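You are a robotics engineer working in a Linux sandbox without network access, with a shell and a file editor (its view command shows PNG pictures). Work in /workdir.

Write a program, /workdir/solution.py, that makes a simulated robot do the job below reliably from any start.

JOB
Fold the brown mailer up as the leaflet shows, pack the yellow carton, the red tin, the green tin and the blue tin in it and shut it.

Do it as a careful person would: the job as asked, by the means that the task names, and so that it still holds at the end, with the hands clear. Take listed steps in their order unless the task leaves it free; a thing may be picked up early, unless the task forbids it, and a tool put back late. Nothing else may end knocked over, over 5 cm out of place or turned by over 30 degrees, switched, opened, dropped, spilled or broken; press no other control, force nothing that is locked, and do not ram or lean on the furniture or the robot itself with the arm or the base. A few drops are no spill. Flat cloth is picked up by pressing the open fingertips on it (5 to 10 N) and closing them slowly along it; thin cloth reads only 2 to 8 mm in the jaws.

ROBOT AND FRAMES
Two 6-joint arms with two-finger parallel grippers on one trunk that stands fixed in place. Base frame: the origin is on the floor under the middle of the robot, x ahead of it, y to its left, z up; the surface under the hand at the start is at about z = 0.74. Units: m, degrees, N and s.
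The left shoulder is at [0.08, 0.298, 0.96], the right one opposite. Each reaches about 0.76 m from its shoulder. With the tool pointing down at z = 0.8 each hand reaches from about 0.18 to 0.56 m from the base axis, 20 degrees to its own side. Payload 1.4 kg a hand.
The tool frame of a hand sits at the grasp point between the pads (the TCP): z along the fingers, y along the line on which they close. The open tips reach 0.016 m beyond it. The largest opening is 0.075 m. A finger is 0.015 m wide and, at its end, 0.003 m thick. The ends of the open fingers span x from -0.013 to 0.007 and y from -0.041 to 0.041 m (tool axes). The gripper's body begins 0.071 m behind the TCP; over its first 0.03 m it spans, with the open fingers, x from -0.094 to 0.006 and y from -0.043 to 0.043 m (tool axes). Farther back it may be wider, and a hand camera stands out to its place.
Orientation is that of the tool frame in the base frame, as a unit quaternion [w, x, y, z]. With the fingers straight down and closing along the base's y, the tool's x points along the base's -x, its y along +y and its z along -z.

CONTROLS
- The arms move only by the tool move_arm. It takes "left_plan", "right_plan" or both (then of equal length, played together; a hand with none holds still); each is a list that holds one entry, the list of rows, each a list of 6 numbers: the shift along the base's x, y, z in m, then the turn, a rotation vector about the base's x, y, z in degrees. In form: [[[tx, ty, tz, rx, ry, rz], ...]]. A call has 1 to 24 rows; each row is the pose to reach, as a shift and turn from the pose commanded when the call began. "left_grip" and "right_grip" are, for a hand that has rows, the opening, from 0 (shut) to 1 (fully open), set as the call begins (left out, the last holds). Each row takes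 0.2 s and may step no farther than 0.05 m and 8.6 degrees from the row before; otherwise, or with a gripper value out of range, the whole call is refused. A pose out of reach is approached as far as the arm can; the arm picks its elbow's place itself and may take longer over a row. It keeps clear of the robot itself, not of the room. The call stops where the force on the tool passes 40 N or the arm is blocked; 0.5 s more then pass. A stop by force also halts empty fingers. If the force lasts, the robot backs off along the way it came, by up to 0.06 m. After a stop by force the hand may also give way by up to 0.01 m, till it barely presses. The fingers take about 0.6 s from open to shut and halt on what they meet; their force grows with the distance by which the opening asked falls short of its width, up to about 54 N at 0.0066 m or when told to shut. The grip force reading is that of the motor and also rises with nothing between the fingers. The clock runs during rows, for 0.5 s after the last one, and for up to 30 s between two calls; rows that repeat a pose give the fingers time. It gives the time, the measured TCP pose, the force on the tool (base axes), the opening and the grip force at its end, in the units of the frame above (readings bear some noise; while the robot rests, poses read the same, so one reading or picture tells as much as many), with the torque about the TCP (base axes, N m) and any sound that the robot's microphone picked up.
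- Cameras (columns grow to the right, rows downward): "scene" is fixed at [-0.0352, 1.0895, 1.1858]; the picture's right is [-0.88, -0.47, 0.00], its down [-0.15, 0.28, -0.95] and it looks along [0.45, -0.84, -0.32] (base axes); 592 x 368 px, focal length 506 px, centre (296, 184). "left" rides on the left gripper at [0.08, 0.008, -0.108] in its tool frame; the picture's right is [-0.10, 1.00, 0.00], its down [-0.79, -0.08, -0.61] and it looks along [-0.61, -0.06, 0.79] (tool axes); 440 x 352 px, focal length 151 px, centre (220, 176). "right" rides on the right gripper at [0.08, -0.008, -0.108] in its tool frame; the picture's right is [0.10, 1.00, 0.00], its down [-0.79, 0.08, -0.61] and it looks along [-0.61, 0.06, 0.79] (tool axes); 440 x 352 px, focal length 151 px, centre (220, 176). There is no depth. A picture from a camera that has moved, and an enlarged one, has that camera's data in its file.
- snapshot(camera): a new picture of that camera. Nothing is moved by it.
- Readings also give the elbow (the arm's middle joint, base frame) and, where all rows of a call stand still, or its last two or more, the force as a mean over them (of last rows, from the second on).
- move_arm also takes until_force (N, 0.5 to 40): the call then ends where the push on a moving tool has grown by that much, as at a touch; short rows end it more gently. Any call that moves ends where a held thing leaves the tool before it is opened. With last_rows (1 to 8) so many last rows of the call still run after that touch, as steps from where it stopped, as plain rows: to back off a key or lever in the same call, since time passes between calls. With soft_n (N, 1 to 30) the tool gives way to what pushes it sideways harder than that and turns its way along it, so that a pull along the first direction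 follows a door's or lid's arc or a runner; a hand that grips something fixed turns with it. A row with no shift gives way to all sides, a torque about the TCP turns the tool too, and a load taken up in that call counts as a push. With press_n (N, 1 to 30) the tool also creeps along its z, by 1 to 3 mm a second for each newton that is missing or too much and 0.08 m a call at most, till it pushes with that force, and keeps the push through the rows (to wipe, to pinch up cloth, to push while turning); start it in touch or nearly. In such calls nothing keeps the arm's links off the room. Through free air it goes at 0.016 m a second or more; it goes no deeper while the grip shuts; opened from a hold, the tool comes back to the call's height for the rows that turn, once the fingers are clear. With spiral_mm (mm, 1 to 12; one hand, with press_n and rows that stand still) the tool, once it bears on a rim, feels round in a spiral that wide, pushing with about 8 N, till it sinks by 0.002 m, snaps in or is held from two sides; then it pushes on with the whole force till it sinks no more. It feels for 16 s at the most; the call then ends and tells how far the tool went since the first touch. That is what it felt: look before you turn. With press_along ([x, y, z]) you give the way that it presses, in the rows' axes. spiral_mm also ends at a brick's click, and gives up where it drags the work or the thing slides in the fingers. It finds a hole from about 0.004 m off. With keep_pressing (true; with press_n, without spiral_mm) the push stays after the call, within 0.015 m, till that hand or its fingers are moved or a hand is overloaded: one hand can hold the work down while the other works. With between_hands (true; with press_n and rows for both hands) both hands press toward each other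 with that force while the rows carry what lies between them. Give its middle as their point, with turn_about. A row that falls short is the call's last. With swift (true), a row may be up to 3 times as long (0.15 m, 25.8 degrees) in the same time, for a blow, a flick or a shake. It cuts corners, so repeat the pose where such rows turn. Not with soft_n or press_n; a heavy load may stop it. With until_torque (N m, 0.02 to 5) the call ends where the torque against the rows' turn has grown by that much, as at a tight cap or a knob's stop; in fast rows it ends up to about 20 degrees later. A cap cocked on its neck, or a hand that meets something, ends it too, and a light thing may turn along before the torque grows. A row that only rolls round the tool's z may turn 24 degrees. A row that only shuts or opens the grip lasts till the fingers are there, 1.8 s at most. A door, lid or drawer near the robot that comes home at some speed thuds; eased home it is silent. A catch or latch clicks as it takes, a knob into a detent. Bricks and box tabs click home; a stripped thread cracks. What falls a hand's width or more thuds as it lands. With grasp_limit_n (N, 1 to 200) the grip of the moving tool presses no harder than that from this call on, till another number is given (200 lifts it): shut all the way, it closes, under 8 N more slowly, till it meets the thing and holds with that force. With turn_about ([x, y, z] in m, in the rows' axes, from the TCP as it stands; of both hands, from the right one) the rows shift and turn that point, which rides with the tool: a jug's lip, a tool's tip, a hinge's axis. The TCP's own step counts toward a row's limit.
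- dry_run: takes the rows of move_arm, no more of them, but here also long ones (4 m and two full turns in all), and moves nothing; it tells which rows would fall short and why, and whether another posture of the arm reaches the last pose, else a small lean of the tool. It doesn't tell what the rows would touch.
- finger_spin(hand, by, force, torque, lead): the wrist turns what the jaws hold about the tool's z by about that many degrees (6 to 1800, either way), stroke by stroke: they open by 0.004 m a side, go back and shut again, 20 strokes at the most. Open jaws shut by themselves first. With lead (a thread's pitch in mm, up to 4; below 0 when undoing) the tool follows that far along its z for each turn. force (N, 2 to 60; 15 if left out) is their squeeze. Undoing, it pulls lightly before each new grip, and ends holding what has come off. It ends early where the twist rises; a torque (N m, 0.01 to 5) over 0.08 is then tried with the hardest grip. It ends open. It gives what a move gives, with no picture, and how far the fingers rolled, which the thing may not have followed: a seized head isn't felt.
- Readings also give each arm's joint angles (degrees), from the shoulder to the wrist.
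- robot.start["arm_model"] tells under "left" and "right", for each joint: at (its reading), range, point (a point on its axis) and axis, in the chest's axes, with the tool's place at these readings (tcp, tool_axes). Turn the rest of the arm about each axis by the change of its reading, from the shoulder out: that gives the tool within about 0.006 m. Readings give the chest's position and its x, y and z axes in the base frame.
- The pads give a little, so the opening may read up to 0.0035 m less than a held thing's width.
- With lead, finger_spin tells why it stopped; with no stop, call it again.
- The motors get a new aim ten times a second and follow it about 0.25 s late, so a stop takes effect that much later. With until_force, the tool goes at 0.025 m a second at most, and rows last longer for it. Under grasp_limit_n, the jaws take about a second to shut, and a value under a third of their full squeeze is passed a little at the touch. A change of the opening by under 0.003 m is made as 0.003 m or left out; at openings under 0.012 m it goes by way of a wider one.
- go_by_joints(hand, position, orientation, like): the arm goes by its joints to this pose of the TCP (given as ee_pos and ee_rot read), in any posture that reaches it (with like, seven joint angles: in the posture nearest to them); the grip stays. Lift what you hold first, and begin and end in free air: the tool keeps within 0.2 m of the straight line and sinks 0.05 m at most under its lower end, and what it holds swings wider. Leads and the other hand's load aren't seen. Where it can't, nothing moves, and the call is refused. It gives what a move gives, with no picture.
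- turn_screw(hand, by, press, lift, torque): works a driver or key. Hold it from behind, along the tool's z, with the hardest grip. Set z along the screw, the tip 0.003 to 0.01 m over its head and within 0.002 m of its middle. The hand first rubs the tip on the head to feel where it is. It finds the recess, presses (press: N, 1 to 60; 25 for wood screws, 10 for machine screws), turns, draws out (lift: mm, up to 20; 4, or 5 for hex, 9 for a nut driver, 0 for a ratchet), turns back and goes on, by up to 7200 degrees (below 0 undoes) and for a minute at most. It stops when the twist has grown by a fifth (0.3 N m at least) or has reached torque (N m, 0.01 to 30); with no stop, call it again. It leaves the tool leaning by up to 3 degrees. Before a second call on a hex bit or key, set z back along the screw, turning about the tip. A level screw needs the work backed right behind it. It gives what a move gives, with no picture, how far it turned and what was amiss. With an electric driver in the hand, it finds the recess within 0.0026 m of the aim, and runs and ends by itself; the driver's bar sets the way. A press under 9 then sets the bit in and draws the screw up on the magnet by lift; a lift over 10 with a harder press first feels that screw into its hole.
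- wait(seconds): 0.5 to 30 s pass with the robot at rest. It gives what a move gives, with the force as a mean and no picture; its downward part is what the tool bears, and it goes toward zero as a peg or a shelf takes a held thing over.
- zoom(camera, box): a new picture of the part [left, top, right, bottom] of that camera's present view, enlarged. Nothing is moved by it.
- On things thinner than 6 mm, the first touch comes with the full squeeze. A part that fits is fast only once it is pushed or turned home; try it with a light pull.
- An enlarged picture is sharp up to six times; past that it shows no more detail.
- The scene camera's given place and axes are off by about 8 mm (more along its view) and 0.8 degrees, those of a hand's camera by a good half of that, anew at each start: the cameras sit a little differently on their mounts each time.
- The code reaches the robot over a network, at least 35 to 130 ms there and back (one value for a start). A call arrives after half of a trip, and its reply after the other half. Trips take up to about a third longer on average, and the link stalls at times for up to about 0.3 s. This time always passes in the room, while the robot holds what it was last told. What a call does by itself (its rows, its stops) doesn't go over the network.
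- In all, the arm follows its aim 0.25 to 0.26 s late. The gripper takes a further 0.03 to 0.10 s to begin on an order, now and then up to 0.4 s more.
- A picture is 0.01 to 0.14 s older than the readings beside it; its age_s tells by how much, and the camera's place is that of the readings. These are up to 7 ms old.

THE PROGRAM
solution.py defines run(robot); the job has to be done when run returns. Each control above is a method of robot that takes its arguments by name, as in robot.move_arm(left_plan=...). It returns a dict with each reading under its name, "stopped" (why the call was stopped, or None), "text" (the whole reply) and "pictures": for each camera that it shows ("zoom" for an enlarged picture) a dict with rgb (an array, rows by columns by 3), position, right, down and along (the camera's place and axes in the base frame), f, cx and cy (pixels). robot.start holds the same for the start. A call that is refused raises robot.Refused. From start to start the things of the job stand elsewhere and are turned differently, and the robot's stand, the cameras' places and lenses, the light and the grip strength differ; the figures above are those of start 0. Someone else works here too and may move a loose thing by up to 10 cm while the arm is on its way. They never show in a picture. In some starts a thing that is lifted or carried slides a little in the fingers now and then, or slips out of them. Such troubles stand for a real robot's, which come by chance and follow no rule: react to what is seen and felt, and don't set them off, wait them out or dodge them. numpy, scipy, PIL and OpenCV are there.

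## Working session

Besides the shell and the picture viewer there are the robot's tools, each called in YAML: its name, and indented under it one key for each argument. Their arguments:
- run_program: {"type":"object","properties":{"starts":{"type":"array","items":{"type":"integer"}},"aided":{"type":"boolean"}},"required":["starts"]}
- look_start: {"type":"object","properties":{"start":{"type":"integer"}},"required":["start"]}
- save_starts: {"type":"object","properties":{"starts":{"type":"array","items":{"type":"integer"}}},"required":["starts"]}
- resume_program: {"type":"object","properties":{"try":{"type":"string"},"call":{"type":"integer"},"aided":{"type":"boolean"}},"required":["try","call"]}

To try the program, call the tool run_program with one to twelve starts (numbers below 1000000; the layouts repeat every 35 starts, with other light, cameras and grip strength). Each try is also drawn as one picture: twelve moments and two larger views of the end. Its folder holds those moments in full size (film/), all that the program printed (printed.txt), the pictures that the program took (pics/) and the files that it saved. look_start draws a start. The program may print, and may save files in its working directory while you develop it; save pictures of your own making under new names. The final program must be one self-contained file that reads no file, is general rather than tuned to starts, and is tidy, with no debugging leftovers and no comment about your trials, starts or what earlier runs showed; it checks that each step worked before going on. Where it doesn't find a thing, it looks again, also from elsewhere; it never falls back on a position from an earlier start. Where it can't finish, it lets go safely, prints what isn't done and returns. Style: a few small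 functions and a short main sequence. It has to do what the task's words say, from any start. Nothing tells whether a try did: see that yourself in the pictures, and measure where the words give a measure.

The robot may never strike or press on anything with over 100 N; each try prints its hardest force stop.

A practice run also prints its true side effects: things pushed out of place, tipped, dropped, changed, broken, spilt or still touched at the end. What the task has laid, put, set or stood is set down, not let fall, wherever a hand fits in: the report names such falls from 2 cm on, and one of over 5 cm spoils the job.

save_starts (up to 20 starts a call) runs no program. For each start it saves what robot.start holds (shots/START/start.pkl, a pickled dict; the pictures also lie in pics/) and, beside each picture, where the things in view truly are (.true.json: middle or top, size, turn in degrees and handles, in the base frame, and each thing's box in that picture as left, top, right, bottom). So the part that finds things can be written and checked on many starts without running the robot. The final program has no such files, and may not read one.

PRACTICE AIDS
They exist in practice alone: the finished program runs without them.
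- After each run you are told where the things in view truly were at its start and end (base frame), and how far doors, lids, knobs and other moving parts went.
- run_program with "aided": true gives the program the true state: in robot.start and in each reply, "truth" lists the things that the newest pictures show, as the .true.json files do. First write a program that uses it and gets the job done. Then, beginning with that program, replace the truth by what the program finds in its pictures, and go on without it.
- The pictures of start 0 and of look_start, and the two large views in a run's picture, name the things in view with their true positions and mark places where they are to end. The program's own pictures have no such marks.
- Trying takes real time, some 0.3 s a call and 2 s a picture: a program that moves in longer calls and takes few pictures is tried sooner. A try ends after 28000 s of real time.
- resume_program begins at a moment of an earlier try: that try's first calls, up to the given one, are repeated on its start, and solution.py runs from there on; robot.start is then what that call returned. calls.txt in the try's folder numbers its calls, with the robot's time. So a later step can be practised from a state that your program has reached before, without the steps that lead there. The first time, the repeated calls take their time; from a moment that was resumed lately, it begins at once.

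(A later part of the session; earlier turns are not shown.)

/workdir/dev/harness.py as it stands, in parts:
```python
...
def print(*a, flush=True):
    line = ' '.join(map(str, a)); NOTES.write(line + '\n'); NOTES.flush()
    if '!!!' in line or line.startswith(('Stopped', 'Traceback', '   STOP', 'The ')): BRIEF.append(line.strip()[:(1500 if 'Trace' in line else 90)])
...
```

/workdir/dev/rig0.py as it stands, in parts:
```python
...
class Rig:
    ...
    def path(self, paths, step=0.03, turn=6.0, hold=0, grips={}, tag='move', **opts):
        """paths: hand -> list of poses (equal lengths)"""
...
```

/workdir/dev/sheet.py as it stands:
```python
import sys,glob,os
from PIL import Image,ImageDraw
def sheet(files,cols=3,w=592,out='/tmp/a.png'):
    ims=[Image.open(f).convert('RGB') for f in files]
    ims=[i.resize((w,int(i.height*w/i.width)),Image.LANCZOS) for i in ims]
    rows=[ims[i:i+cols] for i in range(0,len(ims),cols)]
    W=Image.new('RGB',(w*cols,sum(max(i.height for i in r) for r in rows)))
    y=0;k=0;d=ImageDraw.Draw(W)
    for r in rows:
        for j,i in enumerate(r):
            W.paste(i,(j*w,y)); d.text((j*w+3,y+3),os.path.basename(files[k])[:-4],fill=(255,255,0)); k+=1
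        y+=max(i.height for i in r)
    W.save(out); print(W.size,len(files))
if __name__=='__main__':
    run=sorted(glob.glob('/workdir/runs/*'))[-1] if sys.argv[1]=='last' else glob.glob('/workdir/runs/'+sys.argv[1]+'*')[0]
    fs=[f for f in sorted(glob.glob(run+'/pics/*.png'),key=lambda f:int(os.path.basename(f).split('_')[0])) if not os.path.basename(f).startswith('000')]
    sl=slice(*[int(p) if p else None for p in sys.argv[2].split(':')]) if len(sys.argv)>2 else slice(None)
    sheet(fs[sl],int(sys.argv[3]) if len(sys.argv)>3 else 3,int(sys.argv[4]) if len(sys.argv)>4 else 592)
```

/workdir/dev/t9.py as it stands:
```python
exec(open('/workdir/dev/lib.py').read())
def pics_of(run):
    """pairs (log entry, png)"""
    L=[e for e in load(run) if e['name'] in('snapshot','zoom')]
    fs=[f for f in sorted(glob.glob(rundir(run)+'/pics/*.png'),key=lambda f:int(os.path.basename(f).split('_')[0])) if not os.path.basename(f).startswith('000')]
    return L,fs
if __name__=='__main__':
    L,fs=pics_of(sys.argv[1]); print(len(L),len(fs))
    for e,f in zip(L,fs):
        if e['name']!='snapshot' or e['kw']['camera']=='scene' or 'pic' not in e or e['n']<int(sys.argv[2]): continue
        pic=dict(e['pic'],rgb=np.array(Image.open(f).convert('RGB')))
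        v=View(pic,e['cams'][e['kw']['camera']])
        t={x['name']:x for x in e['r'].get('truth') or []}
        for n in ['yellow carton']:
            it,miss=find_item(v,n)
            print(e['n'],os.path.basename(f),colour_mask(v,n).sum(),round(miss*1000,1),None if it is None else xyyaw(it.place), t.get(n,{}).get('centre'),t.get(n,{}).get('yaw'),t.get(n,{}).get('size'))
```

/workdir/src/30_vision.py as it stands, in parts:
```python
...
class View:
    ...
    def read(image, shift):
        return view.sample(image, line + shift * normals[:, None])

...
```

View /tmp/a.png

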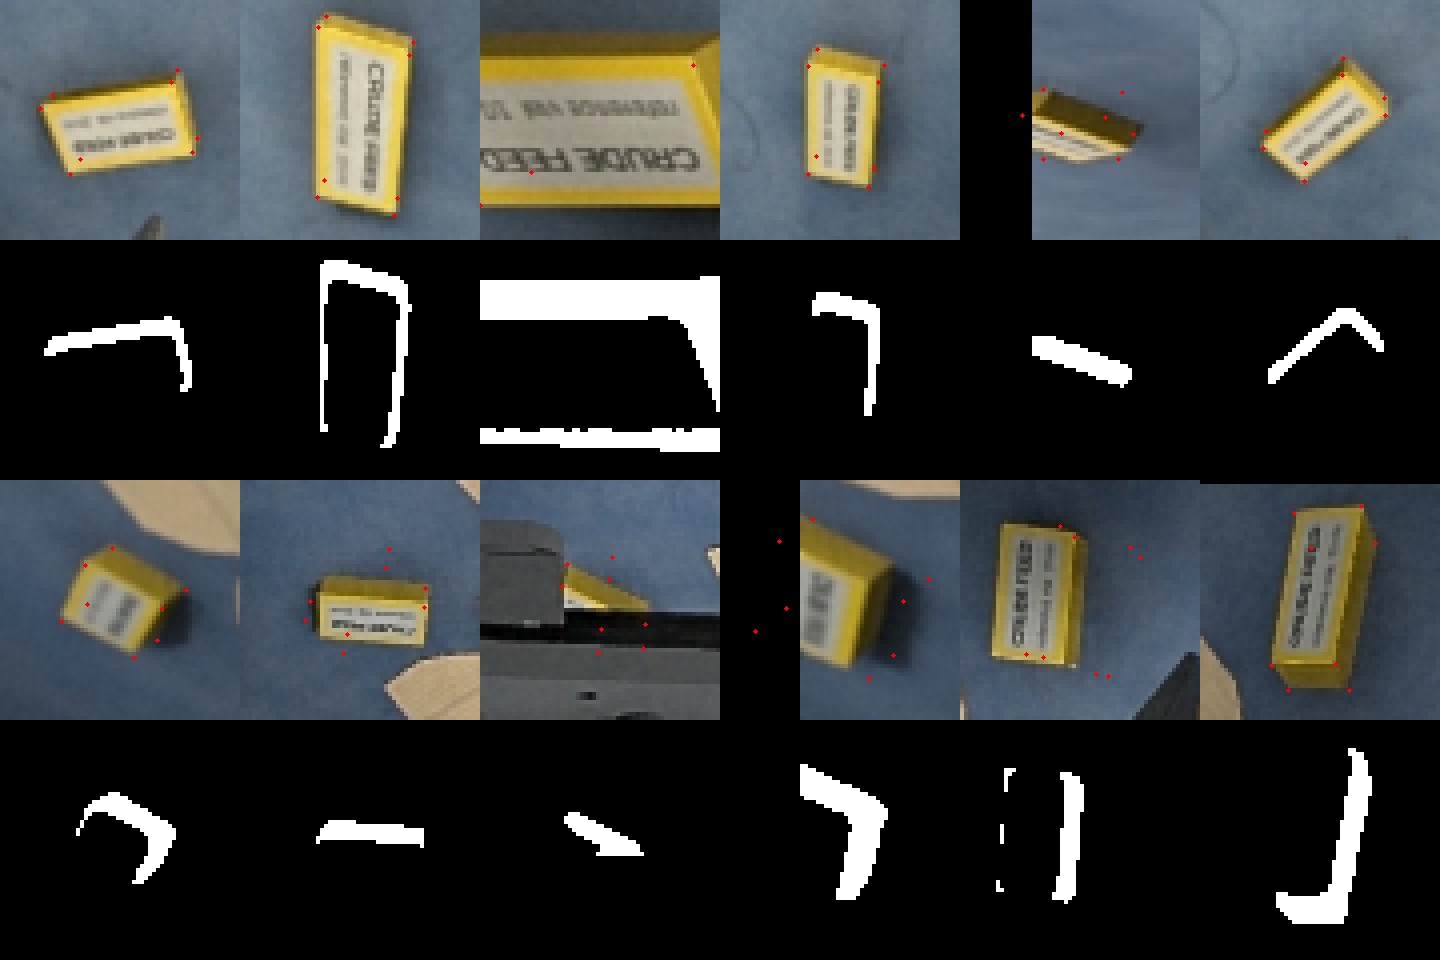

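```bash
cd /workdir; cut -c1-200 runs/074_start8/notes.txt | grep -v "approach<" | sed -n 4,140p
```

```text
== 49 calibrated leaflet [475.2 188.   -4. ] table [120. 760.]  (real 92, waited 74)
   [51] located yellow carton [ 192.  -319.8  -17.9] err [-18.   -3.8] z 0.751 tilt 0 red tin [229.4 317.2  -2.1] err [ 1.4 -0.8] z 0.750 tilt 0 green tin [397.8 373.2  -1.9] err [ 2.8 -5.8] z 0.750 t
   [56] inspect<find_things [326.9   1.6 -16.8] err [-9.1 -7.4 -1.8] n876 s0.001 
== 56 bring [ 390. -100.  -42.]  (real 102, waited 80)
== 56 move blue tin [ 425.1 -326.8    2.5] -> [ 380. -520.    0.]  (real 102, waited 80)
   plan right 12 12 [ 0.  0. -1.] [ 0.  0. -1.]
   [60] located blue tin [ 434.7 -351.7   -6.2] err [-18.3  -9.7] z 0.750 tilt 0
   plan right 12 12 [ 0.  0. -1.] [ 0.  0. -1.]
   [63] located blue tin [ 434.8 -353.2    3. ] err [-18.2 -11.2] z 0.750 tilt 0
   [79] located blue tin [ 380.7 -520.4   -4.7] err [-21.3 -11.4] z 0.750 tilt 0
== 79 move yellow carton [ 192.  -319.8  -17.9] -> [ 260. -520.    0.]  (real 130, waited 108)
   !!! no plan
   [90] located yellow carton [ 193.9 -318.2  -18.9] err [-16.1  -2.2] z 0.751 tilt 0
   !!! no plan
   [92] located yellow carton [ 188.7 -318.4  164.4] err [-21.3  -2.4] z 0.751 tilt 0
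   [99] located yellow carton [ 239.9 -317.5  -16.3] err [-21.1  -3.5] z 0.751 tilt 0
   plan right 12 12 [-0.4  0.1 -0.9] [-0.4  0.  -0.9]
   [102] located yellow carton [ 240.6 -318.4  -16.9] err [-20.4  -4.4] z 0.751 tilt 0
   [118] located yellow carton [ 263.5 -520.9   -0.7] err [-20.5  -7.9] z 0.751 tilt 0
   [123] inspect<bring [327.    1.5 -16.8] err [-9.  -7.5 -1.8] n868 s0.001 
   [154] inspect<bring [349.6 -84.7 -15.5] err [-11.4  -7.7  -1.5] n881 s0.001 
   [185] inspect<bring [376.9 -91.8 -33.8] err [-11.1  -8.8  -0.8] n851 s0.002 
   [215] inspect<bring [390.  -99.  -40.7] err [-11.   -9.   -1.7] n899 s0.002 
== 215 pry up the right wing right 6  (real 295, waited 262)
   STOP 228 stopped in row 1 (right hand): the force on the tool passed its limit at 40 N (the readings are from after the stop); the commande pry_up<do<work
   !!! withdraw right Failed('a hand bumped into something')
   [236] inspect<do [389.6 -98.2 -40.6] err [-11.4  -9.2  -1.6] n890 s0.002 RW=-1(0)
   !!! NOT DONE pry up the right wing 236
== 236 pry up the right wing right 5  (real 315, waited 281)
   STOP 250 stopped in row 1 (right hand): the force on the tool passed its limit at 40 N (the readings are from after the stop); the commande pry_up<do<work
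   !!! withdraw right Failed('a hand bumped into something')
   [258] inspect<do [389.9 -97.  -40.3] err [-11.1  -9.   -1.3] n900 s0.002 RW=-1(0)
   !!! NOT DONE pry up the right wing 258
== 258 pry up the right wing right 3  (real 334, waited 299)
   [283] inspect<do [388.8 -97.7 -40.4] err [-11.2  -8.7  -1.4] n890 s0.002 RW=11(12)
   !!! NOT DONE pry up the right wing 283
== 283 pry up the right wing right 2  (real 365, waited 328)
   [311] inspect<do [387.9 -98.9 -40.7] err [-12.1  -8.9  -1.7] n864 s0.002 RW=22(25)
== 311 pry up the front right 11  (real 396, waited 358)
   [338] inspect<do [ 388.3 -101.9  -40.8] err [-10.7  -9.9  -1.8] n896 s0.002 front=4
   !!! NOT DONE pry up the front 338
== 338 pry up the front right 10  (real 422, waited 383)
   [364] inspect<do [ 388.  -102.4  -40.9] err [-11.   -9.4  -0.9] n840 s0.002 front=21(24)
== 364 fold up the front wall left 6/9  (real 451, waited 410)
   [403] inspect<do [ 386.6 -101.3  -41.6] err [-10.4  -9.3  -1.6] n1028 s0.002 front=88 LFE=-24(-24) RFE=-24(-24)
== 403 lift the lid right 12/7  (real 500, waited 457)
   [436] inspect<do [ 392.5 -103.6  -40.3] err [-10.5  -9.6  -1.3] n737 s0.001 back=47 lid=0 RW=26(28)
== 436 fold up the back wall right 11/5  (real 552, waited 507)
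   [471] inspect<do [386.6 -96.3 -42.6] err [-11.4  -9.3  -1.6] n756 s0.002 back=86 LBE=-10 RBE=-10(-12) RW=23(23)
== 471 straighten the right wing right 12/7  (real 600, waited 553)
   [506] inspect<do [387.1 -96.7 -42.4] err [-10.9  -9.7  -1.4] n736 s0.001 RW=-0(-2)
   rehearsal [390. -70.   1.] fails at turn in the left back ear
== 506 bring [ 390. -110.    1.]  (real 673, waited 593)
   [540] inspect<bring [ 388.2 -109.5   -5.5] err [-10.8  -9.5  -1.5] n643 s0.002 
   [576] inspect<bring [ 392.  -109.5   -2.7] err [-11.  -10.5  -1.7] n689 s0.002 
   [610] inspect<bring [ 392.5 -108.    -2. ] err [-10.5  -9.   -1. ] n681 s0.002 
   [645] inspect<bring [ 392. -108.   -2.] err [-11.  -9.  -1.] n661 s0.002 
   [680] inspect<bring [ 391.8 -107.8   -2.1] err [-11.2  -8.8  -1.1] n651 s0.002 
   [714] inspect<bring [ 392.5 -108.3   -2.1] err [-10.5  -9.3  -1.1] n670 s0.002 
== 714 pry up the left inner right 7  (real 898, waited 801)
   [744] inspect<do [ 392. -108.   -2.] err [-11.  -9.  -1.] n700 s0.002 LI=12(14)
== 744 pry up the right inner right 7  (real 932, waited 834)
   [769] inspect<do [ 391.6 -110.1   -2.1] err [-11.4  -9.1  -1.1] n646 s0.002 LI=11(15) RI=11(13)
   !!! NOT DONE pry up the right inner 769
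== 769 pry up the right inner right 7  (real 962, waited 862)
   [793] inspect<do [ 391.9 -113.2   -2.3] err [-11.1 -10.2  -1.3] n676 s0.002 RI=24(25)
== 793 set the back wall upright right 3/7  (real 991, waited 889)
   [824] inspect<do [ 391.4 -110.9   -2.4] err [-11.6  -7.9  -1.4] n640 s0.002 back=86
== 824 turn in the left back ear left -2/4  (real 1030, waited 924)
   [859] inspect<do [ 391.8 -111.    -2.3] err [-11.2  -8.   -1.3] n653 s0.002 back=79 LBE=82(81)
== 859 turn in the left front ear left 8/6  (real 1079, waited 969)
   [892] inspect<do [ 391.5 -111.5   -2.3] err [-11.5  -9.5  -1.3] n716 s0.002 front=80 LFE=84(83)
== 892 turn in the right back ear right 8/6  (real 1126, waited 1012)
   [927] inspect<do [ 392.  -110.7   -2.4] err [-11.   -8.7  -1.4] n690 s0.002 back=79 RBE=84(87)
== 927 turn in the right front ear right 4/4  (real 1171, waited 1055)
   [962] inspect<do [ 392.3 -111.6   -2.4] err [-11.7  -8.6  -1.4] n661 s0.002 front=75 RFE=85(88)
== 962 set the back wall upright right 3/7  (real 1222, waited 1101)
   [992] inspect<do [ 391.8 -111.    -2.4] err [-11.2  -9.   -1.4] n665 s0.002 back=87 LI=11(15)
== 992 set the front wall upright left 12/4  (real 1263, waited 1138)
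   [1021] inspect<do [ 392.1 -111.6   -2.4] err [-10.9  -9.6  -1.4] n755 s0.002 front=86
== 1021 raise the left side left 0/7  (real 1301, waited 1173)
   [1055] inspect<do [ 391.3 -112.9   -2.4] err [-11.7 -10.9  -1.4] n718 s0.003 LO=45 LT=33(43) LI=31(21)
== 1055 roll over the left side left 1/6  (real 1344, waited 1214)
   [1099] inspect<do [ 392.  -111.6   -2.6] err [-10.   -9.6  -1.6] n688 s0.002 LO=49 LT=17(44) LI=82(64)
   !!! NOT DONE roll over the left side 1099
== 1099 roll over the left side left 1/5  (real 1399, waited 1266)
   STOP 1122 stopped in row 2 (left hand): the held thing left the tool; the commanded pose is now the measured one shove<roll_side<do
   STOP 1123 stopped in row 1 (left hand): the held thing left the tool; the commanded pose is now the measured one shove<roll_side<do
   [1142] inspect<do [ 391.7 -108.    -2.1] err [-11.3  -9.   -1.1] n689 s0.002 LO=52(52) LT=17(42) LI=91(69)
   !!! NOT DONE roll over the left side 1142
== 1142 roll over the left side left 0/5  (real 1451, waited 1317)
   STOP 1169 stopped in row 2 (left hand): the held thing left the tool; the commanded pose is now the measured one shove<roll_side<do
   [1187] inspect<do [ 391.5 -108.2   -2.1] err [-10.5  -9.2  -1.1] n691 s0.002 LO=53(52) LT=15(42) LI=94(71)
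   !!! NOT DONE roll over the left side 1187
== 1187 roll over the left side left 0/5  (real 1504, waited 1368)
   [1232] inspect<do [ 390.5 -108.8   -2.1] err [-11.5  -9.8  -1.1] n664 s0.002 LO=52(52) LT=17(42) LI=93(71)
   !!! NOT DONE roll over the left side 1232
== 1232 roll over the left side left -4/7  (real 1553, waited 1414)
   [1272] inspect<do [ 389.7 -109.3   -2.3] err [-11.3  -9.3  -1.3] n652 s0.002 LO=53 LT=11(42) LI=84(72)
   !!! NOT DONE roll over the left side 1272
== 1272 roll over the left side left -4/5  (real 1604, waited 1461)
   [1314] inspect<do [ 390.2 -108.1   -2.3] err [-10.8  -8.1  -1.3] n726 s0.002 LO=51 LT=9(42) LI=89(72) RBE=82(86)
   !!! NOT DONE roll over the left side 1314
== 1314 roll over the left side left -0/3  (real 1653, waited 1509)
   STOP 1338 stopped in row 2 (left hand): the held thing left the tool; the commanded pose is now the measured one shove<roll_side<do
   [1358] inspect<do [ 383.3 -109.6   -1.7] err [-11.7  -8.6  -1.7] n643 s0.002 LBE=78(81) LO=54(51) LT=16(40) LI=92(72)
   !!! NOT DONE roll over the left side 1358
Stopped, as the hands did not manage to roll over the left side. Not done: folding the mailer, packing it, shutting it.
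   !!! withdraw left Failed('the hands did not manage to roll over the left side')
   REACH 1359 left hand out of reach, approached as far as the arm can: row 5 (row 5: joint 4 at its end (1 is at the shoulder); short by 0.009 m and 0.0 degrees) let_go<withdraw<let_be
   !!! withdraw right Failed('the hands did not manage to roll over the left side')
== end 1363 real 1709 waited 1563 cpu 143
```

```bash
cd /workdir; awk '$1>=1022 && $1<=1099' runs/074_start8/trace.txt | cut -c1-190
```

```text
1022 l n10 tip[-140.7  415.4  224.8] miss[-1.7  0.1  0.8] F[-1.8 -0.2 -1.8] gap 0.0 lead[0. 0. 0. 0. 0. 0.] travel<park<do
1023 r n24 tip[ -1.4 -29.9  37.3] miss[-1.4  0.   1.2] F[-4.2 -0.9  0.4] gap 45.1 lead[0. 0. 0. 0. 0. 0.] travel<approach<take
1027 r n4 tip[ -2.5 -29.6  16.1] miss[-2.4  0.4  2.1] F[0.7 0.1 2.4] gap 45.1 lead[0. 0. 0. 0. 0. 0.] approach<take<do
1028 r n2 tip[  0.3 -29.9  13.1] miss[ 0.2  0.  -1. ] F[-3.3 -2.1  1.6] gap 45.1 lead[-0.1  0.5 -0.2 -0.3  0.3  0.2] settle<approach<take
1029 r n2 tip[  0.3 -29.8  13.8] miss[ 0.3  0.2 -0.2] F[-2.3 -1.6  0. ] gap 45.1 lead[ 0.1  0.4 -0.6  0.5  0.5  0.3] settle<approach<take
1030 r n4 tip[ -3.4 -31.8   4.6] miss[-3.3 -1.6 -0.3] F[-5.  -2.2  8.3] gap 44.9 lead[ 0.1  0.4 -0.6  0.5  0.5  0.3] press_down<take<do
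1031 r n2 tip[ -4.3 -31.5   4. ] miss[-4.1 -1.2 -1.9] F[-0.2 -0.3 11.4] gap 44.9 lead[ 0.1  0.4 -0.6  0.5  0.5  0.3] press_down<take<do
1032 r n2 tip[ -5.1 -31.6   2.9] miss[-4.9 -1.2 -1. ] F[ 0.4 -0.6 20.4] gap 44.9 lead[ 0.1  0.4 -0.6  0.5  0.5  0.3] press_down<take<do
1033 r n2 tip[ -8.4 -33.5   0.2] miss[-8.1 -2.9 -3.6] F[-1.6 -1.9 27. ] gap 44.9 lead[ 0.1  0.4 -0.6  0.5  0.5  0.3] press_down<take<do
1034 l n14 tip[-25.3 247.6  36. ] miss[-0.3  3.1  0.7] F[-3.4 -0.1  2. ] gap 0.0 lead[0. 0. 0. 0. 0. 0.] travel<approach<raise_side
1035 l n4 tip[-25.6 247.   13.7] miss[-0.4  1.9  0.3] F[-1.7  0.2  1.8] gap 0.0 lead[0. 0. 0. 0. 0. 0.] approach<raise_side<do
1036 l n2 tip[-24.9 245.8  13.5] miss[0.2 0.7 0.1] F[1.3 0.3 2.5] gap 0.0 lead[ 0.1 -0.1  0.6 -1.5 -0.4  1. ] settle<approach<raise_side
1037 l n4 tip[-25.5 226.2   4.7] miss[-0.5  1.2 -0.7] F[-0.1  1.5  3.1] gap 0.0 lead[ 0.1 -0.1  0.6 -1.5 -0.4  1. ] raise_side<do<work
1038 l n5 tip[-25.2 219.1  32.2] miss[-0.2  1.2 -1.5] F[ 3.5  1.6 -3. ] gap 0.0 lead[ 0.1 -0.1  0.6 -1.5 -0.4  1. ] shove<raise_side<do
1039 l n6 tip[-25.6 197.9  60.6] miss[-0.6  0.9 -1.3] F[ 0.9  2.2 -2.2] gap 0.0 lead[ 0.4 -0.4  0.6 -1.4 -0.1  1.3] shove<raise_side<do
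1040 l n6 tip[-26.4 167.6  81.9] miss[-1.3  0.2  1. ] F[ 2.8  3.2 -1.5] gap 0.0 lead[ 0.4 -0.3  0.1 -0.8 -0.3  1.2] shove<raise_side<do
1041 l n6 tip[-26.8 136.3  86.4] miss[-1.8  0.5  0.9] F[ 4.7  0.8 -1.4] gap 0.0 lead[ 0.4 -0.1 -0.1 -0.7  0.2  1. ] shove<raise_side<do
1042 l n5 tip[-23.2 111.8  83.8] miss[ 1.7 -1.7  2.1] F[-5.3  3.   0.9] gap 0.0 lead[ 0.4  0.3 -0.5 -0.8 -0.   0.7] shove<raise_side<do
1043 l n4 tip[-24.9  97.8  81.7] miss[0.1 0.1 0.1] F[-3.3  4.8  2.6] gap 0.0 lead[ 0.3  0.4 -0.2 -0.7  0.   0.6] shove<raise_side<do
1044 l n2 tip[-25.3  92.9  77.7] miss[-0.3 -0.3 -0.8] F[-3.9  6.6  7.6] gap 0.0 lead[ 0.4  0.4 -0.5 -0.1  0.5  0.6] shove<raise_side<do
1045 l n2 tip[-24.8  90.3  71.7] miss[ 0.2  1.3 -2.2] F[-0.1  1.1 10.6] gap 0.0 lead[ 0.3  0.3 -0.5 -0.1  0.3  0.5] shove<raise_side<do
1046 l n2 tip[-25.4  95.6  65.9] miss[-0.   8.5 -1.8] F[1.2 0.7 9.8] gap 0.0 lead[ 0.3  0.2 -0.6  0.2  0.1  0. ] shove<raise_side<do
1047 l n2 tip[-26.   94.8  65.3] miss[-0.7  7.6  2.1] F[-1.5  2.9 12.7] gap 0.0 lead[ 0.4  0.2 -0.6 -0.3 -0.6  0.2] shove<raise_side<do
1049 l n11 tip[-26.5 157.5 104.3] miss[-0.4  2.7 -0.9] F[ 1.  -1.8 -1.8] gap 0.0 lead[0. 0. 0. 0. 0. 0.] raise_side<do<work
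1050 r n7 tip[-38.7 -40.6  73.4] miss[-0.9  0.2 -0.9] F[ 4.3  2.4 -0.9] gap 45.1 lead[0. 0. 0. 0. 0. 0.] let_go<leave<do
1051 l n11 tip[ 28.8 214.5 227.5] miss[-0.1  4.2 -1.7] F[-1.4  0.6  0.5] gap 0.0 lead[0. 0. 0. 0. 0. 0.] travel<look_at<inspect
1052 r n18 tip[ -17.6 -248.9  183. ] miss[-0.9 -0.7 -0.6] F[-4.7  3.7 -0.1] gap 45.1 lead[0. 0. 0. 0. 0. 0.] travel<look_at<inspect
1056 l n18 tip[-138.7  419.1  223.1] miss[-0.4  2.5 -0.9] F[ 2.5 -2.   1.6] gap 0.0 lead[0. 0. 0. 0. 0. 0.] travel<park<do
1058 r n23 tip[ -2. -31.  36.] miss[-2.  -0.9  0. ] F[-3.2 -1.5  1.5] gap 75.0 lead[0. 0. 0. 0. 0. 0.] travel<approach<take
1062 r n4 tip[ -1.4 -30.9  14.2] miss[-1.4 -0.8  0.2] F[0.2 0.2 1.3] gap 75.0 lead[0. 0. 0. 0. 0. 0.] approach<take<do
1063 r n2 tip[ -0.4 -29.7  12.7] miss[-0.4  0.4 -1.4] F[2.1 0.3 0.2] gap 75.0 lead[ 0.1  0.1 -0.1 -0.4  0.1  0.2] settle<approach<take
1064 r n2 tip[  0.5 -29.7  13.5] miss[ 0.5  0.3 -0.6] F[ 1.5  0.3 -1.7] gap 75.0 lead[-0.   0.  -0.4  0.2  0.1  0.2] settle<approach<take
1065 r n4 tip[ -1.3 -30.1   5.8] miss[-1.1 -0.1  0.8] F[-0.3 -1.4  1.5] gap 75.0 lead[-0.   0.  -0.4  0.2  0.1  0.2] press_down<take<do
1066 r n2 tip[ -1.4 -31.4   4.9] miss[-1.4 -1.3 -1.2] F[2.4 0.7 4.9] gap 75.0 lead[-0.   0.  -0.4  0.2  0.1  0.2] press_down<take<do
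1067 r n2 tip[ -3.3 -31.    3.8] miss[-3.3 -0.8 -1.1] F[ 1.4  0.4 10.1] gap 75.0 lead[-0.   0.  -0.4  0.2  0.1  0.2] press_down<take<do
1068 r n2 tip[ -5.7 -32.1   2.3] miss[-5.6 -1.8 -2.6] F[ 3.6  1.2 17.3] gap 75.0 lead[-0.   0.  -0.4  0.2  0.1  0.2] press_down<take<do
1069 l n17 tip[-15.5 196.  100.9] miss[-1.7  5.3  1.3] F[-4.3  1.8  0.6] gap 75.0 lead[0. 0. 0. 0. 0. 0.] travel<approach<roll_side
1070 l n4 tip[-13.2 182.3  84.3] miss[-1.6  3.2  1.9] F[-0.8  0.4  1.1] gap 75.0 lead[0. 0. 0. 0. 0. 0.] approach<roll_side<do
1071 l n2 tip[-11.9 179.8  80.8] miss[-0.5  0.6 -1.6] F[-2.8  0.9  0.3] gap 75.0 lead[ 0.3  0.4  0.  -1.1  0.1  1. ] settle<approach<roll_side
1072 l n2 tip[-11.7 178.6  81. ] miss[-0.5 -0.5 -1.4] F[ 1.   0.2 -1.9] gap 75.0 lead[ 0.4 -0.   0.2 -1.4  0.2  1. ] settle<approach<roll_side
1073 l n2 tip[ -9.9 177.5  83.4] miss[ 1.3 -1.7  1. ] F[-1.2 -0.6 -1.4] gap 75.0 lead[ 0.4  0.  -0.4 -0.5  0.2  0.5] settle<approach<roll_side
1074 l n9 tip[-11.6 108.3  69.2] miss[-0.8 -1.7  4.1] F[-4.4  3.3  1.6] gap 69.0 lead[ 0.4  0.  -0.4 -0.5  0.2  0.5] shove<roll_side<do
1075 l n3 tip[-11.6  91.4  64. ] miss[-0.4  1.2 -0.2] F[-6.6  2.4  2.3] gap 60.5 lead[ 0.1  0.3 -0.3 -0.2  0.3  0.2] shove<roll_side<do
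1076 l n2 tip[-11.6  79.9  59.9] miss[-0.6  0.9  1. ] F[-5.4  4.6  2.7] gap 57.5 lead[ 0.2  0.3 -0.4 -0.4  0.4  0.2] shove<roll_side<do
1077 l n2 tip[-11.2  78.5  48.1] miss[-0.3 -0.6  1.9] F[-3.5  4.3  4.3] gap 57.5 lead[ 0.2  0.3 -0.2 -0.7  0.4  0.5] shove<roll_side<do
1078 l n2 tip[-10.8  80.8  39.7] miss[ 0.4 -0.6  2.8] F[-3.5  4.3  4.4] gap 49.6 lead[ 0.2  0.3 -0.1 -0.4  0.6  0.3] shove<roll_side<do
1079 l n2 tip[-10.6  84.1  30.5] miss[0.9 0.6 3.4] F[-5.1  5.   5.6] gap 41.8 lead[ 0.1  0.3 -0.1 -0.2  0.4  0.1] shove<roll_side<do
1080 l n2 tip[-11.   86.1  23.4] miss[ 0.7 -0.3  4.8] F[0.2 1.8 6.5] gap 36.7 lead[ 0.1  0.3 -0.2 -0.   0.3  0.1] shove<roll_side<do
1081 l n2 tip[-11.2  90.4  16.8] miss[1.1 0.2 4.8] F[-4.1  5.3  9.4] gap 27.7 lead[ 0.1  0.3 -0.2  0.1  0.2  0.1] shove<roll_side<do
1082 l n5 tip[-11.1  96.4  14. ] miss[1.3 1.3 3.8] F[ 3.4 -0.1  9.5] gap 15.1 lead[ 0.1  0.3 -0.2  0.1  0.1  0.1] roll_side<do<work
1083 l n6 tip[-10.6  99.8  12.9] miss[1.8 0.1 4.4] F[-1.   1.   9.2] gap 8.7 lead[ 0.1  0.3 -0.2  0.1  0.1  0.1] roll_side<do<work
1084 l n4 tip[-10.8  99.5  12.8] miss[-0.2 -0.2 -0.1] F[ 4.  -3.7 -1.7] gap 29.8 lead[0. 0. 0. 0. 0. 0.] let_go<roll_side<do
1085 l n7 tip[-12.4 101.8  91.2] miss[-1.5  2.1 -1.6] F[ 2.1 -1.  -1.8] gap 29.6 lead[0. 0. 0. 0. 0. 0.] let_go<roll_side<do
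1086 l n6 tip[-14.1 100.7  87.1] miss[-1.5  2.8  2.2] F[-0.6  0.   1.7] gap 0.0 lead[0. 0. 0. 0. 0. 0.] roll_side<do<work
1087 l n2 tip[-12.8  98.5  84.9] miss[-0.1  0.5 -0. ] F[-5.5  6.1 -0.2] gap 0.0 lead[ 0.1  0.5 -0.6  0.1  0.2  0.2] settle<roll_side<do
1088 l n5 tip[-15.1  98.7  71.2] miss[-2.4  0.8  2.3] F[-1.1  0.1  6.5] gap 0.0 lead[ 0.1  0.5 -0.6  0.1  0.2  0.2] press_down<roll_side<do
1089 l n2 tip[-14.7  99.2  70.7] miss[-2.   1.2  0.8] F[ 1.2 -1.9  9.8] gap 0.0 lead[ 0.1  0.5 -0.6  0.1  0.2  0.2] press_down<roll_side<do
1090 l n2 tip[-14.7 100.   69.5] miss[-1.9  2.  -1.1] F[-2.4  1.1 13.9] gap 0.0 lead[ 0.1  0.5 -0.6  0.1  0.2  0.2] press_down<roll_side<do
1091 l n2 tip[-15.3  99.8  68.1] miss[-2.5  1.9 -2.6] F[-0.9  1.  20.5] gap 0.0 lead[ 0.1  0.5 -0.6  0.1  0.2  0.2] press_down<roll_side<do
1092 l n4 tip[-16.4 102.2 107. ] miss[-0.9  2.5 -1.1] F[-3.6  2.4 -1. ] gap 0.0 lead[0. 0. 0. 0. 0. 0.] let_go<roll_side<do
1093 r n7 tip[ -7.4 -64.8  73. ] miss[-2.6 -0.7 -2.8] F[-0.5  1.2 -2. ] gap 75.0 lead[0. 0. 0. 0. 0. 0.] let_go<leave<do
1094 l n21 tip[ 44.7 157.6 271.7] miss[-1.5  3.4 -0.8] F[ 2.8 -2.9  1.6] gap 0.0 lead[0. 0. 0. 0. 0. 0.] travel<look_at<inspect
1096 r n20 tip[  -9.5 -234.   174.6] miss[-1.8 -1.1 -0.4] F[-4.8  3.4 -0.2] gap 75.0 lead[0. 0. 0. 0. 0. 0.] travel<look_at<inspect
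```

```bash
cd /workdir; cat > dev/show.py <<'E'
exec(open('/workdir/dev/t9.py').read().split("if __name__")[0])
sys.path.insert(0,'/workdir/dev')
from sheet import sheet
L,fs=pics_of(sys.argv[1]); a,b=map(int,sys.argv[2:4]); cams=sys.argv[4].split(',') if len(sys.argv)>4 and sys.argv[4]!='all' else None
sel=[(e,f) for e,f in zip(L,fs) if a<=e['n']<=b and (cams is None or e['kw']['camera'] in cams)]
print([(e['n'],os.path.basename(f)) for e,f in sel])
sheet([f for e,f in sel],int(sys.argv[5]) if len(sys.argv)>5 else 3,int(sys.argv[6]) if len(sys.argv)>6 else 520)
E
python3 dev/show.py 074_start8 1050 1100
```

```text
[(1053, '1118_left.png'), (1054, '1119_right.png'), (1055, '1120_zoom.png'), (1059, '1124_left.png'), (1060, '1125_right.png'), (1061, '1126_zoom.png'), (1097, '1162_left.png'), (1098, '1163_right.png'), (1099, '1164_zoom.png')]
(1560, 1248) 9
```

View /tmp/a.png

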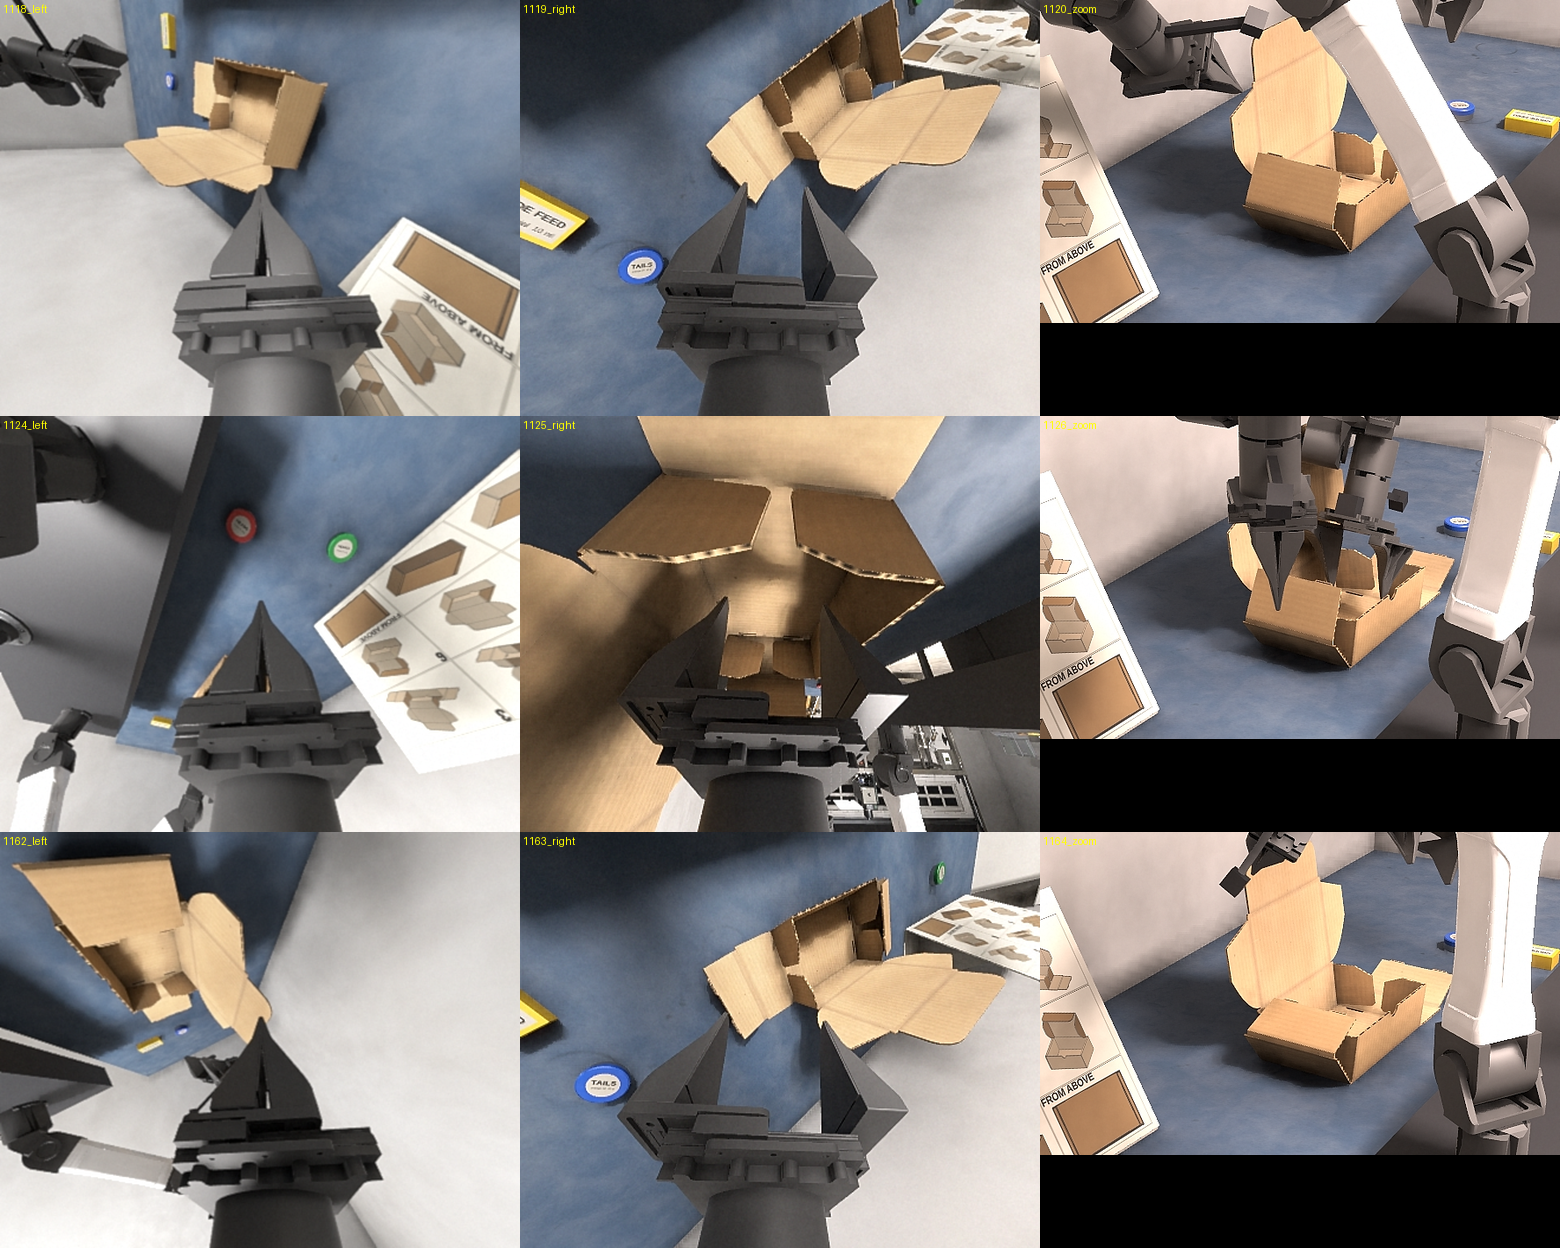

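```bash
cd /workdir; grep -c SOUND runs/074_start8/notes.txt; cut -c1-190 runs/074_start7/notes.txt | grep -v "approach<" | sed -n 4,170p
```

```text
0
== 48 calibrated leaflet [500.2  53.   -4. ] table [185. 775.]  (real 81, waited 65)
   [50] located yellow carton [ 214.2 -378.   -64.7] err [ 8.2 -2. ] z 0.751 tilt 0 red tin [266.8 212.2  -3.4] err [-7.2  6.2] z 0.750 tilt 0 green tin [408.1 227.6   0.9] err [-8.9  7.6] z
   [55] inspect<find_things [284.3 -73.5 -30.8] err [1.3 2.5 1.2] n810 s0.002 
== 55 bring [ 390. -180.  -42.]  (real 91, waited 72)
== 55 move yellow carton [ 214.2 -378.   -64.7] -> [ 380. -600.    0.]  (real 91, waited 72)
   plan right 1 12 [-0.2  0.1 -1. ] [-0.1 -0.1 -1. ]
   [59] located yellow carton [ 210.5 -375.   114.7] err [4.5 1. ] z 0.751 tilt 0
   [77] located yellow carton [ 379.4 -599.7   44.9] err [13.4  2.3] z 0.751 tilt 0
   [82] inspect<bring [284.3 -73.5 -30.8] err [1.3 2.5 1.2] n772 s0.003 
   [117] inspect<bring [ 314.4 -171.   -43.6] err [2.4 3.  1.4] n817 s0.003 
   [147] inspect<bring [ 373.  -184.5  -46.5] err [3.  3.5 1.5] n883 s0.002 
   [181] inspect<bring [ 386.6 -186.4  -43.5] err [2.6 3.6 1.5] n952 s0.003 
== 181 pry up the right wing right 6  (real 262, waited 234)
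   [208] inspect<do [ 385.2 -187.1  -43.8] err [2.2 4.9 1.2] n985 s0.003 RW=14(15)
== 208 pry up the front right 11  (real 295, waited 266)
   [234] inspect<do [ 384.  -186.5  -44.1] err [3.  3.5 0.9] n952 s0.003 front=4(5)
   !!! NOT DONE pry up the front 234
== 234 pry up the front right 8  (real 327, waited 297)
   STOP 247 stopped in row 1 (right hand): the force on the tool passed its limit at 40 N (the readings are from after the stop); the commande pry_up<do<work
   !!! withdraw right Failed('a hand bumped into something')
   [254] inspect<do [ 384.  -187.1  -44.1] err [3.  3.9 0.9] n952 s0.002 front=4
   !!! NOT DONE pry up the front 254
== 254 pry up the front right 8  (real 345, waited 314)
   [281] inspect<do [ 382.9 -186.5  -43.8] err [3.9 2.5 1.2] n903 s0.003 front=19(22)
== 281 fold up the front wall left 7/10  (real 378, waited 344)
   [316] inspect<do [ 383.7 -186.6  -44. ] err [3.7 2.4 1. ] n1063 s0.002 front=88(90) LFE=-25(-25) RFE=-25
== 316 lift the lid right 10/6  (real 422, waited 387)
   [349] inspect<do [ 386.3 -186.8  -42.8] err [4.3 3.2 1.2] n798 s0.002 back=47 lid=2(1) RW=26(28)
== 349 fold up the back wall right 8/5  (real 474, waited 437)
   [387] inspect<do [ 383.5 -181.6  -43.9] err [4.5 2.4 1.1] n860 s0.002 back=88 LBE=-19(-18) RBE=-17(-18) RW=24(22)
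== 387 straighten the right wing right 12/5  (real 525, waited 486)
   [419] inspect<do [ 382.9 -180.7  -43.5] err [3.9 2.3 1.5] n876 s0.002 RW=-2(-3)
   rehearsal [ 390. -190.    1.] fails at turn in the left back ear
   rehearsal [ 375. -190.    1.] fails at turn in the left back ear
   rehearsal [ 390. -190.    8.] fails at turn in the left back ear
   rehearsal [ 405. -190.    1.] fails at set the back wall upright
   rehearsal [ 390. -190.   -7.] fails at turn in the left back ear
   rehearsal [ 375. -190.    8.] fails at turn in the right back ear
   rehearsal [ 405. -190.    8.] fails at set the back wall upright
   rehearsal [ 350. -190.    1.] fails at turn in the left back ear
   rehearsal [ 375. -190.   -7.] fails at turn in the left back ear
== 419 bring [ 375. -190.    8.]  (real 625, waited 525)
   [452] inspect<bring [ 381.3 -189.4  -44.2] err [4.3 2.6 0.8] n964 s0.002 
   [484] inspect<bring [ 375.4 -190.9   -1.4] err [3.4 3.1 1.6] n793 s0.003 
   [517] inspect<bring [ 377.1 -189.8    5. ] err [4.1 3.2 1. ] n829 s0.003 
   [550] inspect<bring [ 376.3 -189.7    5.7] err [3.3 3.3 0.7] n785 s0.002 
== 550 pry up the left inner right 7  (real 774, waited 662)
   [576] inspect<do [ 374.4 -183.6    4.9] err [3.4 3.4 0.9] n824 s0.002 LI=12(15)
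== 576 pry up the right inner right 7  (real 808, waited 694)
   [603] inspect<do [ 374.3 -184.7    5. ] err [3.3 3.3 1. ] n783 s0.002 RI=13(14)
== 603 set the back wall upright left 3/3  (real 841, waited 723)
   [633] inspect<do [ 374.9 -184.7    5. ] err [3.9 3.3 1. ] n841 s0.003 back=88
   rehearsal [390. -70.   1.] fails at turn in the left back ear
   rehearsal [ 390. -110.    1.] fails at turn in the left back ear
   rehearsal [390. -30.   1.] fails at turn in the left back ear
   rehearsal [ 390. -150.    1.] fails at turn in the left back ear
   rehearsal [390.  10.   1.] fails at turn in the left back ear
   rehearsal [375. -70.   1.] fails at turn in the left back ear
   rehearsal [ 390. -190.    1.] fails at turn in the left back ear
   rehearsal [390. -70.   8.] fails at turn in the left back ear
   rehearsal [390.  50.   1.] fails at turn in the left back ear
   rehearsal [405. -70.   1.] fails at turn in the left back ear
   rehearsal [ 375. -110.    1.] fails at turn in the left back ear
   rehearsal [375. -30.   1.] fails at turn in the left back ear
   rehearsal [ 390. -110.    8.] fails at turn in the left back ear
   rehearsal [390. -30.   8.] fails at turn in the left back ear
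   rehearsal [405. -30.   1.] fails at turn in the left back ear
   rehearsal [ 375. -150.    1.] fails at turn in the left back ear
   rehearsal [375.  10.   1.] fails at turn in the left back ear
   rehearsal [ 390. -150.    8.] fails at turn in the left back ear
   rehearsal [ 390. -110.   -7.] fails at turn in the left back ear
   rehearsal [390.  10.   8.] fails at turn in the left back ear
   rehearsal [ 405. -150.    1.] fails at turn in the left back ear
   rehearsal [405.  10.   1.] fails at turn in the left back ear
   rehearsal [ 375. -190.    1.] fails at turn in the left back ear
   rehearsal [375. -70.   8.] fails at turn in the left back ear
   rehearsal [375.  50.   1.] fails at turn in the left back ear
   rehearsal [ 390. -190.    8.] fails at turn in the left back ear
   rehearsal [ 390. -150.   -7.] fails at turn in the left back ear
   rehearsal [390.  10.  -7.] fails at turn in the left back ear
   rehearsal [390.  50.   8.] fails at turn in the left back ear
   rehearsal [ 405. -190.    1.] fails at turn in the left back ear
   rehearsal [405. -70.   8.] fails at turn in the left back ear
   rehearsal [405.  50.   1.] fails at turn in the left back ear
   rehearsal [350. -70.   1.] fails at turn in the left back ear
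   rehearsal [ 375. -110.    8.] fails at turn in the left back ear
   rehearsal [375. -70.  -7.] fails at turn in the left back ear
   rehearsal [375. -30.   8.] fails at turn in the left back ear
   rehearsal [ 390. -190.   -7.] fails at turn in the left back ear
   rehearsal [390.  50.  -7.] fails at turn in the left back ear
   rehearsal [ 405. -110.    8.] fails at turn in the left back ear
   rehearsal [405. -30.   8.] fails at turn in the left back ear
   rehearsal [ 350. -110.    1.] fails at turn in the left back ear
   rehearsal [350. -30.   1.] fails at turn in the left back ear
   rehearsal [ 375. -150.    8.] fails at turn in the left back ear
   rehearsal [ 375. -110.   -7.] fails at turn in the left back ear
   rehearsal [375. -30.  -7.] fails at turn in the left back ear
   rehearsal [375.  10.   8.] fails at turn in the left back ear
   rehearsal [390. -70.  16.] fails at turn in the right back ear
== 633 bring [390. -70.  16.]  (real 937, waited 760)
== 633 move red tin [266.8 212.2  -3.4] -> [340. 360.   0.]  (real 937, waited 760)
   plan left 12 12 [ 0.  0. -1.] [ 0.  0. -1.]
   [637] located red tin [268.3 209.6  -4.1] err [-5.7  3.6] z 0.750 tilt 0
   [653] located red tin [340.1 360.   -0.5] err [-6.9  5. ] z 0.750 tilt 0
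== 653 move green tin [408.1 227.6   0.9] -> [420. 440.   0.]  (real 967, waited 790)
   plan left 12 12 [ 0.  0. -1.] [ 0.  0. -1.]
   [656] located green tin [411.4 225.6  -2.6] err [-5.6  5.6] z 0.750 tilt 0
   [675] located green tin [420.1 438.5  -1.1] err [-7.9  5.5] z 0.750 tilt 0
   [680] inspect<bring [ 375.3 -185.3    5. ] err [4.3 2.7 1. ] n772 s0.003 
   [711] inspect<bring [388.7 -75.4  14.1] err [1.7 4.6 1.1] n835 s0.003 
   rehearsal [390. -70.   1.] fails at turn in the left back ear
   rehearsal [ 390. -110.    1.] fails at turn in the left back ear
   rehearsal [390. -30.   1.] fails at turn in the left back ear
   rehearsal [ 390. -150.    1.] fails at turn in the left back ear
   rehearsal [390.  10.   1.] fails at turn in the left back ear
   rehearsal [375. -70.   1.] fails at turn in the left back ear
   rehearsal [ 390. -190.    1.] fails at turn in the left back ear
   rehearsal [390. -70.   8.] fails at turn in the left back ear
   rehearsal [390.  50.   1.] fails at turn in the left back ear
   rehearsal [405. -70.   1.] fails at turn in the left back ear
   rehearsal [ 375. -110.    1.] fails at turn in the left back ear
   rehearsal [375. -30.   1.] fails at turn in the left back ear
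   rehearsal [ 390. -110.    8.] fails at turn in the left back ear
   rehearsal [390. -30.   8.] fails at turn in the left back ear
   rehearsal [405. -30.   1.] fails at turn in the left back ear
   rehearsal [ 375. -150.    1.] fails at turn in the left back ear
   rehearsal [375.  10.   1.] fails at turn in the left back ear
   rehearsal [ 390. -150.    8.] fails at turn in the left back ear
   rehearsal [ 390. -110.   -7.] fails at turn in the left back ear
   rehearsal [390.  10.   8.] fails at turn in the left back ear
   rehearsal [ 405. -150.    1.] fails at turn in the left back ear
   rehearsal [405.  10.   1.] fails at turn in the left back ear
   rehearsal [ 375. -190.    1.] fails at turn in the left back ear
   rehearsal [375. -70.   8.] fails at turn in the left back ear
   rehearsal [375.  50.   1.] fails at turn in the left back ear
   rehearsal [ 390. -190.    8.] fails at turn in the left back ear
   rehearsal [ 390. -150.   -7.] fails at turn in the left back ear
   rehearsal [390.  10.  -7.] fails at turn in the left back ear
   rehearsal [390.  50.   8.] fails at turn in the left back ear
   rehearsal [ 405. -190.    1.] fails at turn in the left back ear
   rehearsal [405. -70.   8.] fails at turn in the left back ear
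   rehearsal [405.  50.   1.] fails at turn in the left back ear
   rehearsal [350. -70.   1.] fails at turn in the left back ear
   rehearsal [ 375. -110.    8.] fails at turn in the left back ear
   rehearsal [375. -70.  -7.] fails at turn in the left back ear
   rehearsal [375. -30.   8.] fails at turn in the left back ear
   rehearsal [ 390. -190.   -7.] fails at turn in the left back ear
   rehearsal [390.  50.  -7.] fails at turn in the left back ear
   rehearsal [ 405. -110.    8.] fails at turn in the left back ear
   rehearsal [405. -30.   8.] fails at turn in the left back ear
   rehearsal [ 350. -110.    1.] fails at turn in the left back ear
   rehearsal [350. -30.   1.] fails at turn in the left back ear
   rehearsal [ 375. -150.    8.] fails at turn in the left back ear
   rehearsal [ 375. -110.   -7.] fails at turn in the left back ear
   rehearsal [375. -30.  -7.] fails at turn in the left back ear
   rehearsal [375.  10.   8.] fails at turn in the left back ear
   rehearsal [ 405. -150.    8.] fails at turn in the left back ear
   rehearsal [405.  10.   8.] fails at turn in the left back ear
   rehearsal [ 350. -150.    1.] fails at turn in the left back ear
   rehearsal [350.  10.   1.] fails at turn in the left back ear
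   rehearsal [ 375. -190.    8.] fails at turn in the right back ear
== 711 bring [ 375. -190.    8.]  (real 1084, waited 842)
   [744] inspect<bring [ 376.7 -171.4    8. ] err [2.7 4.6 1. ] n755 s0.003 
   [779] inspect<bring [ 376.8 -183.9    8.1] err [3.8 4.1 1.1] n788 s0.003 
   rehearsal [390. -70.   1.] fails at turn in the left back ear
   rehearsal [ 390. -110.    1.] fails at turn in the left back ear
   rehearsal [390. -30.   1.] fails at turn in the left back ear
```

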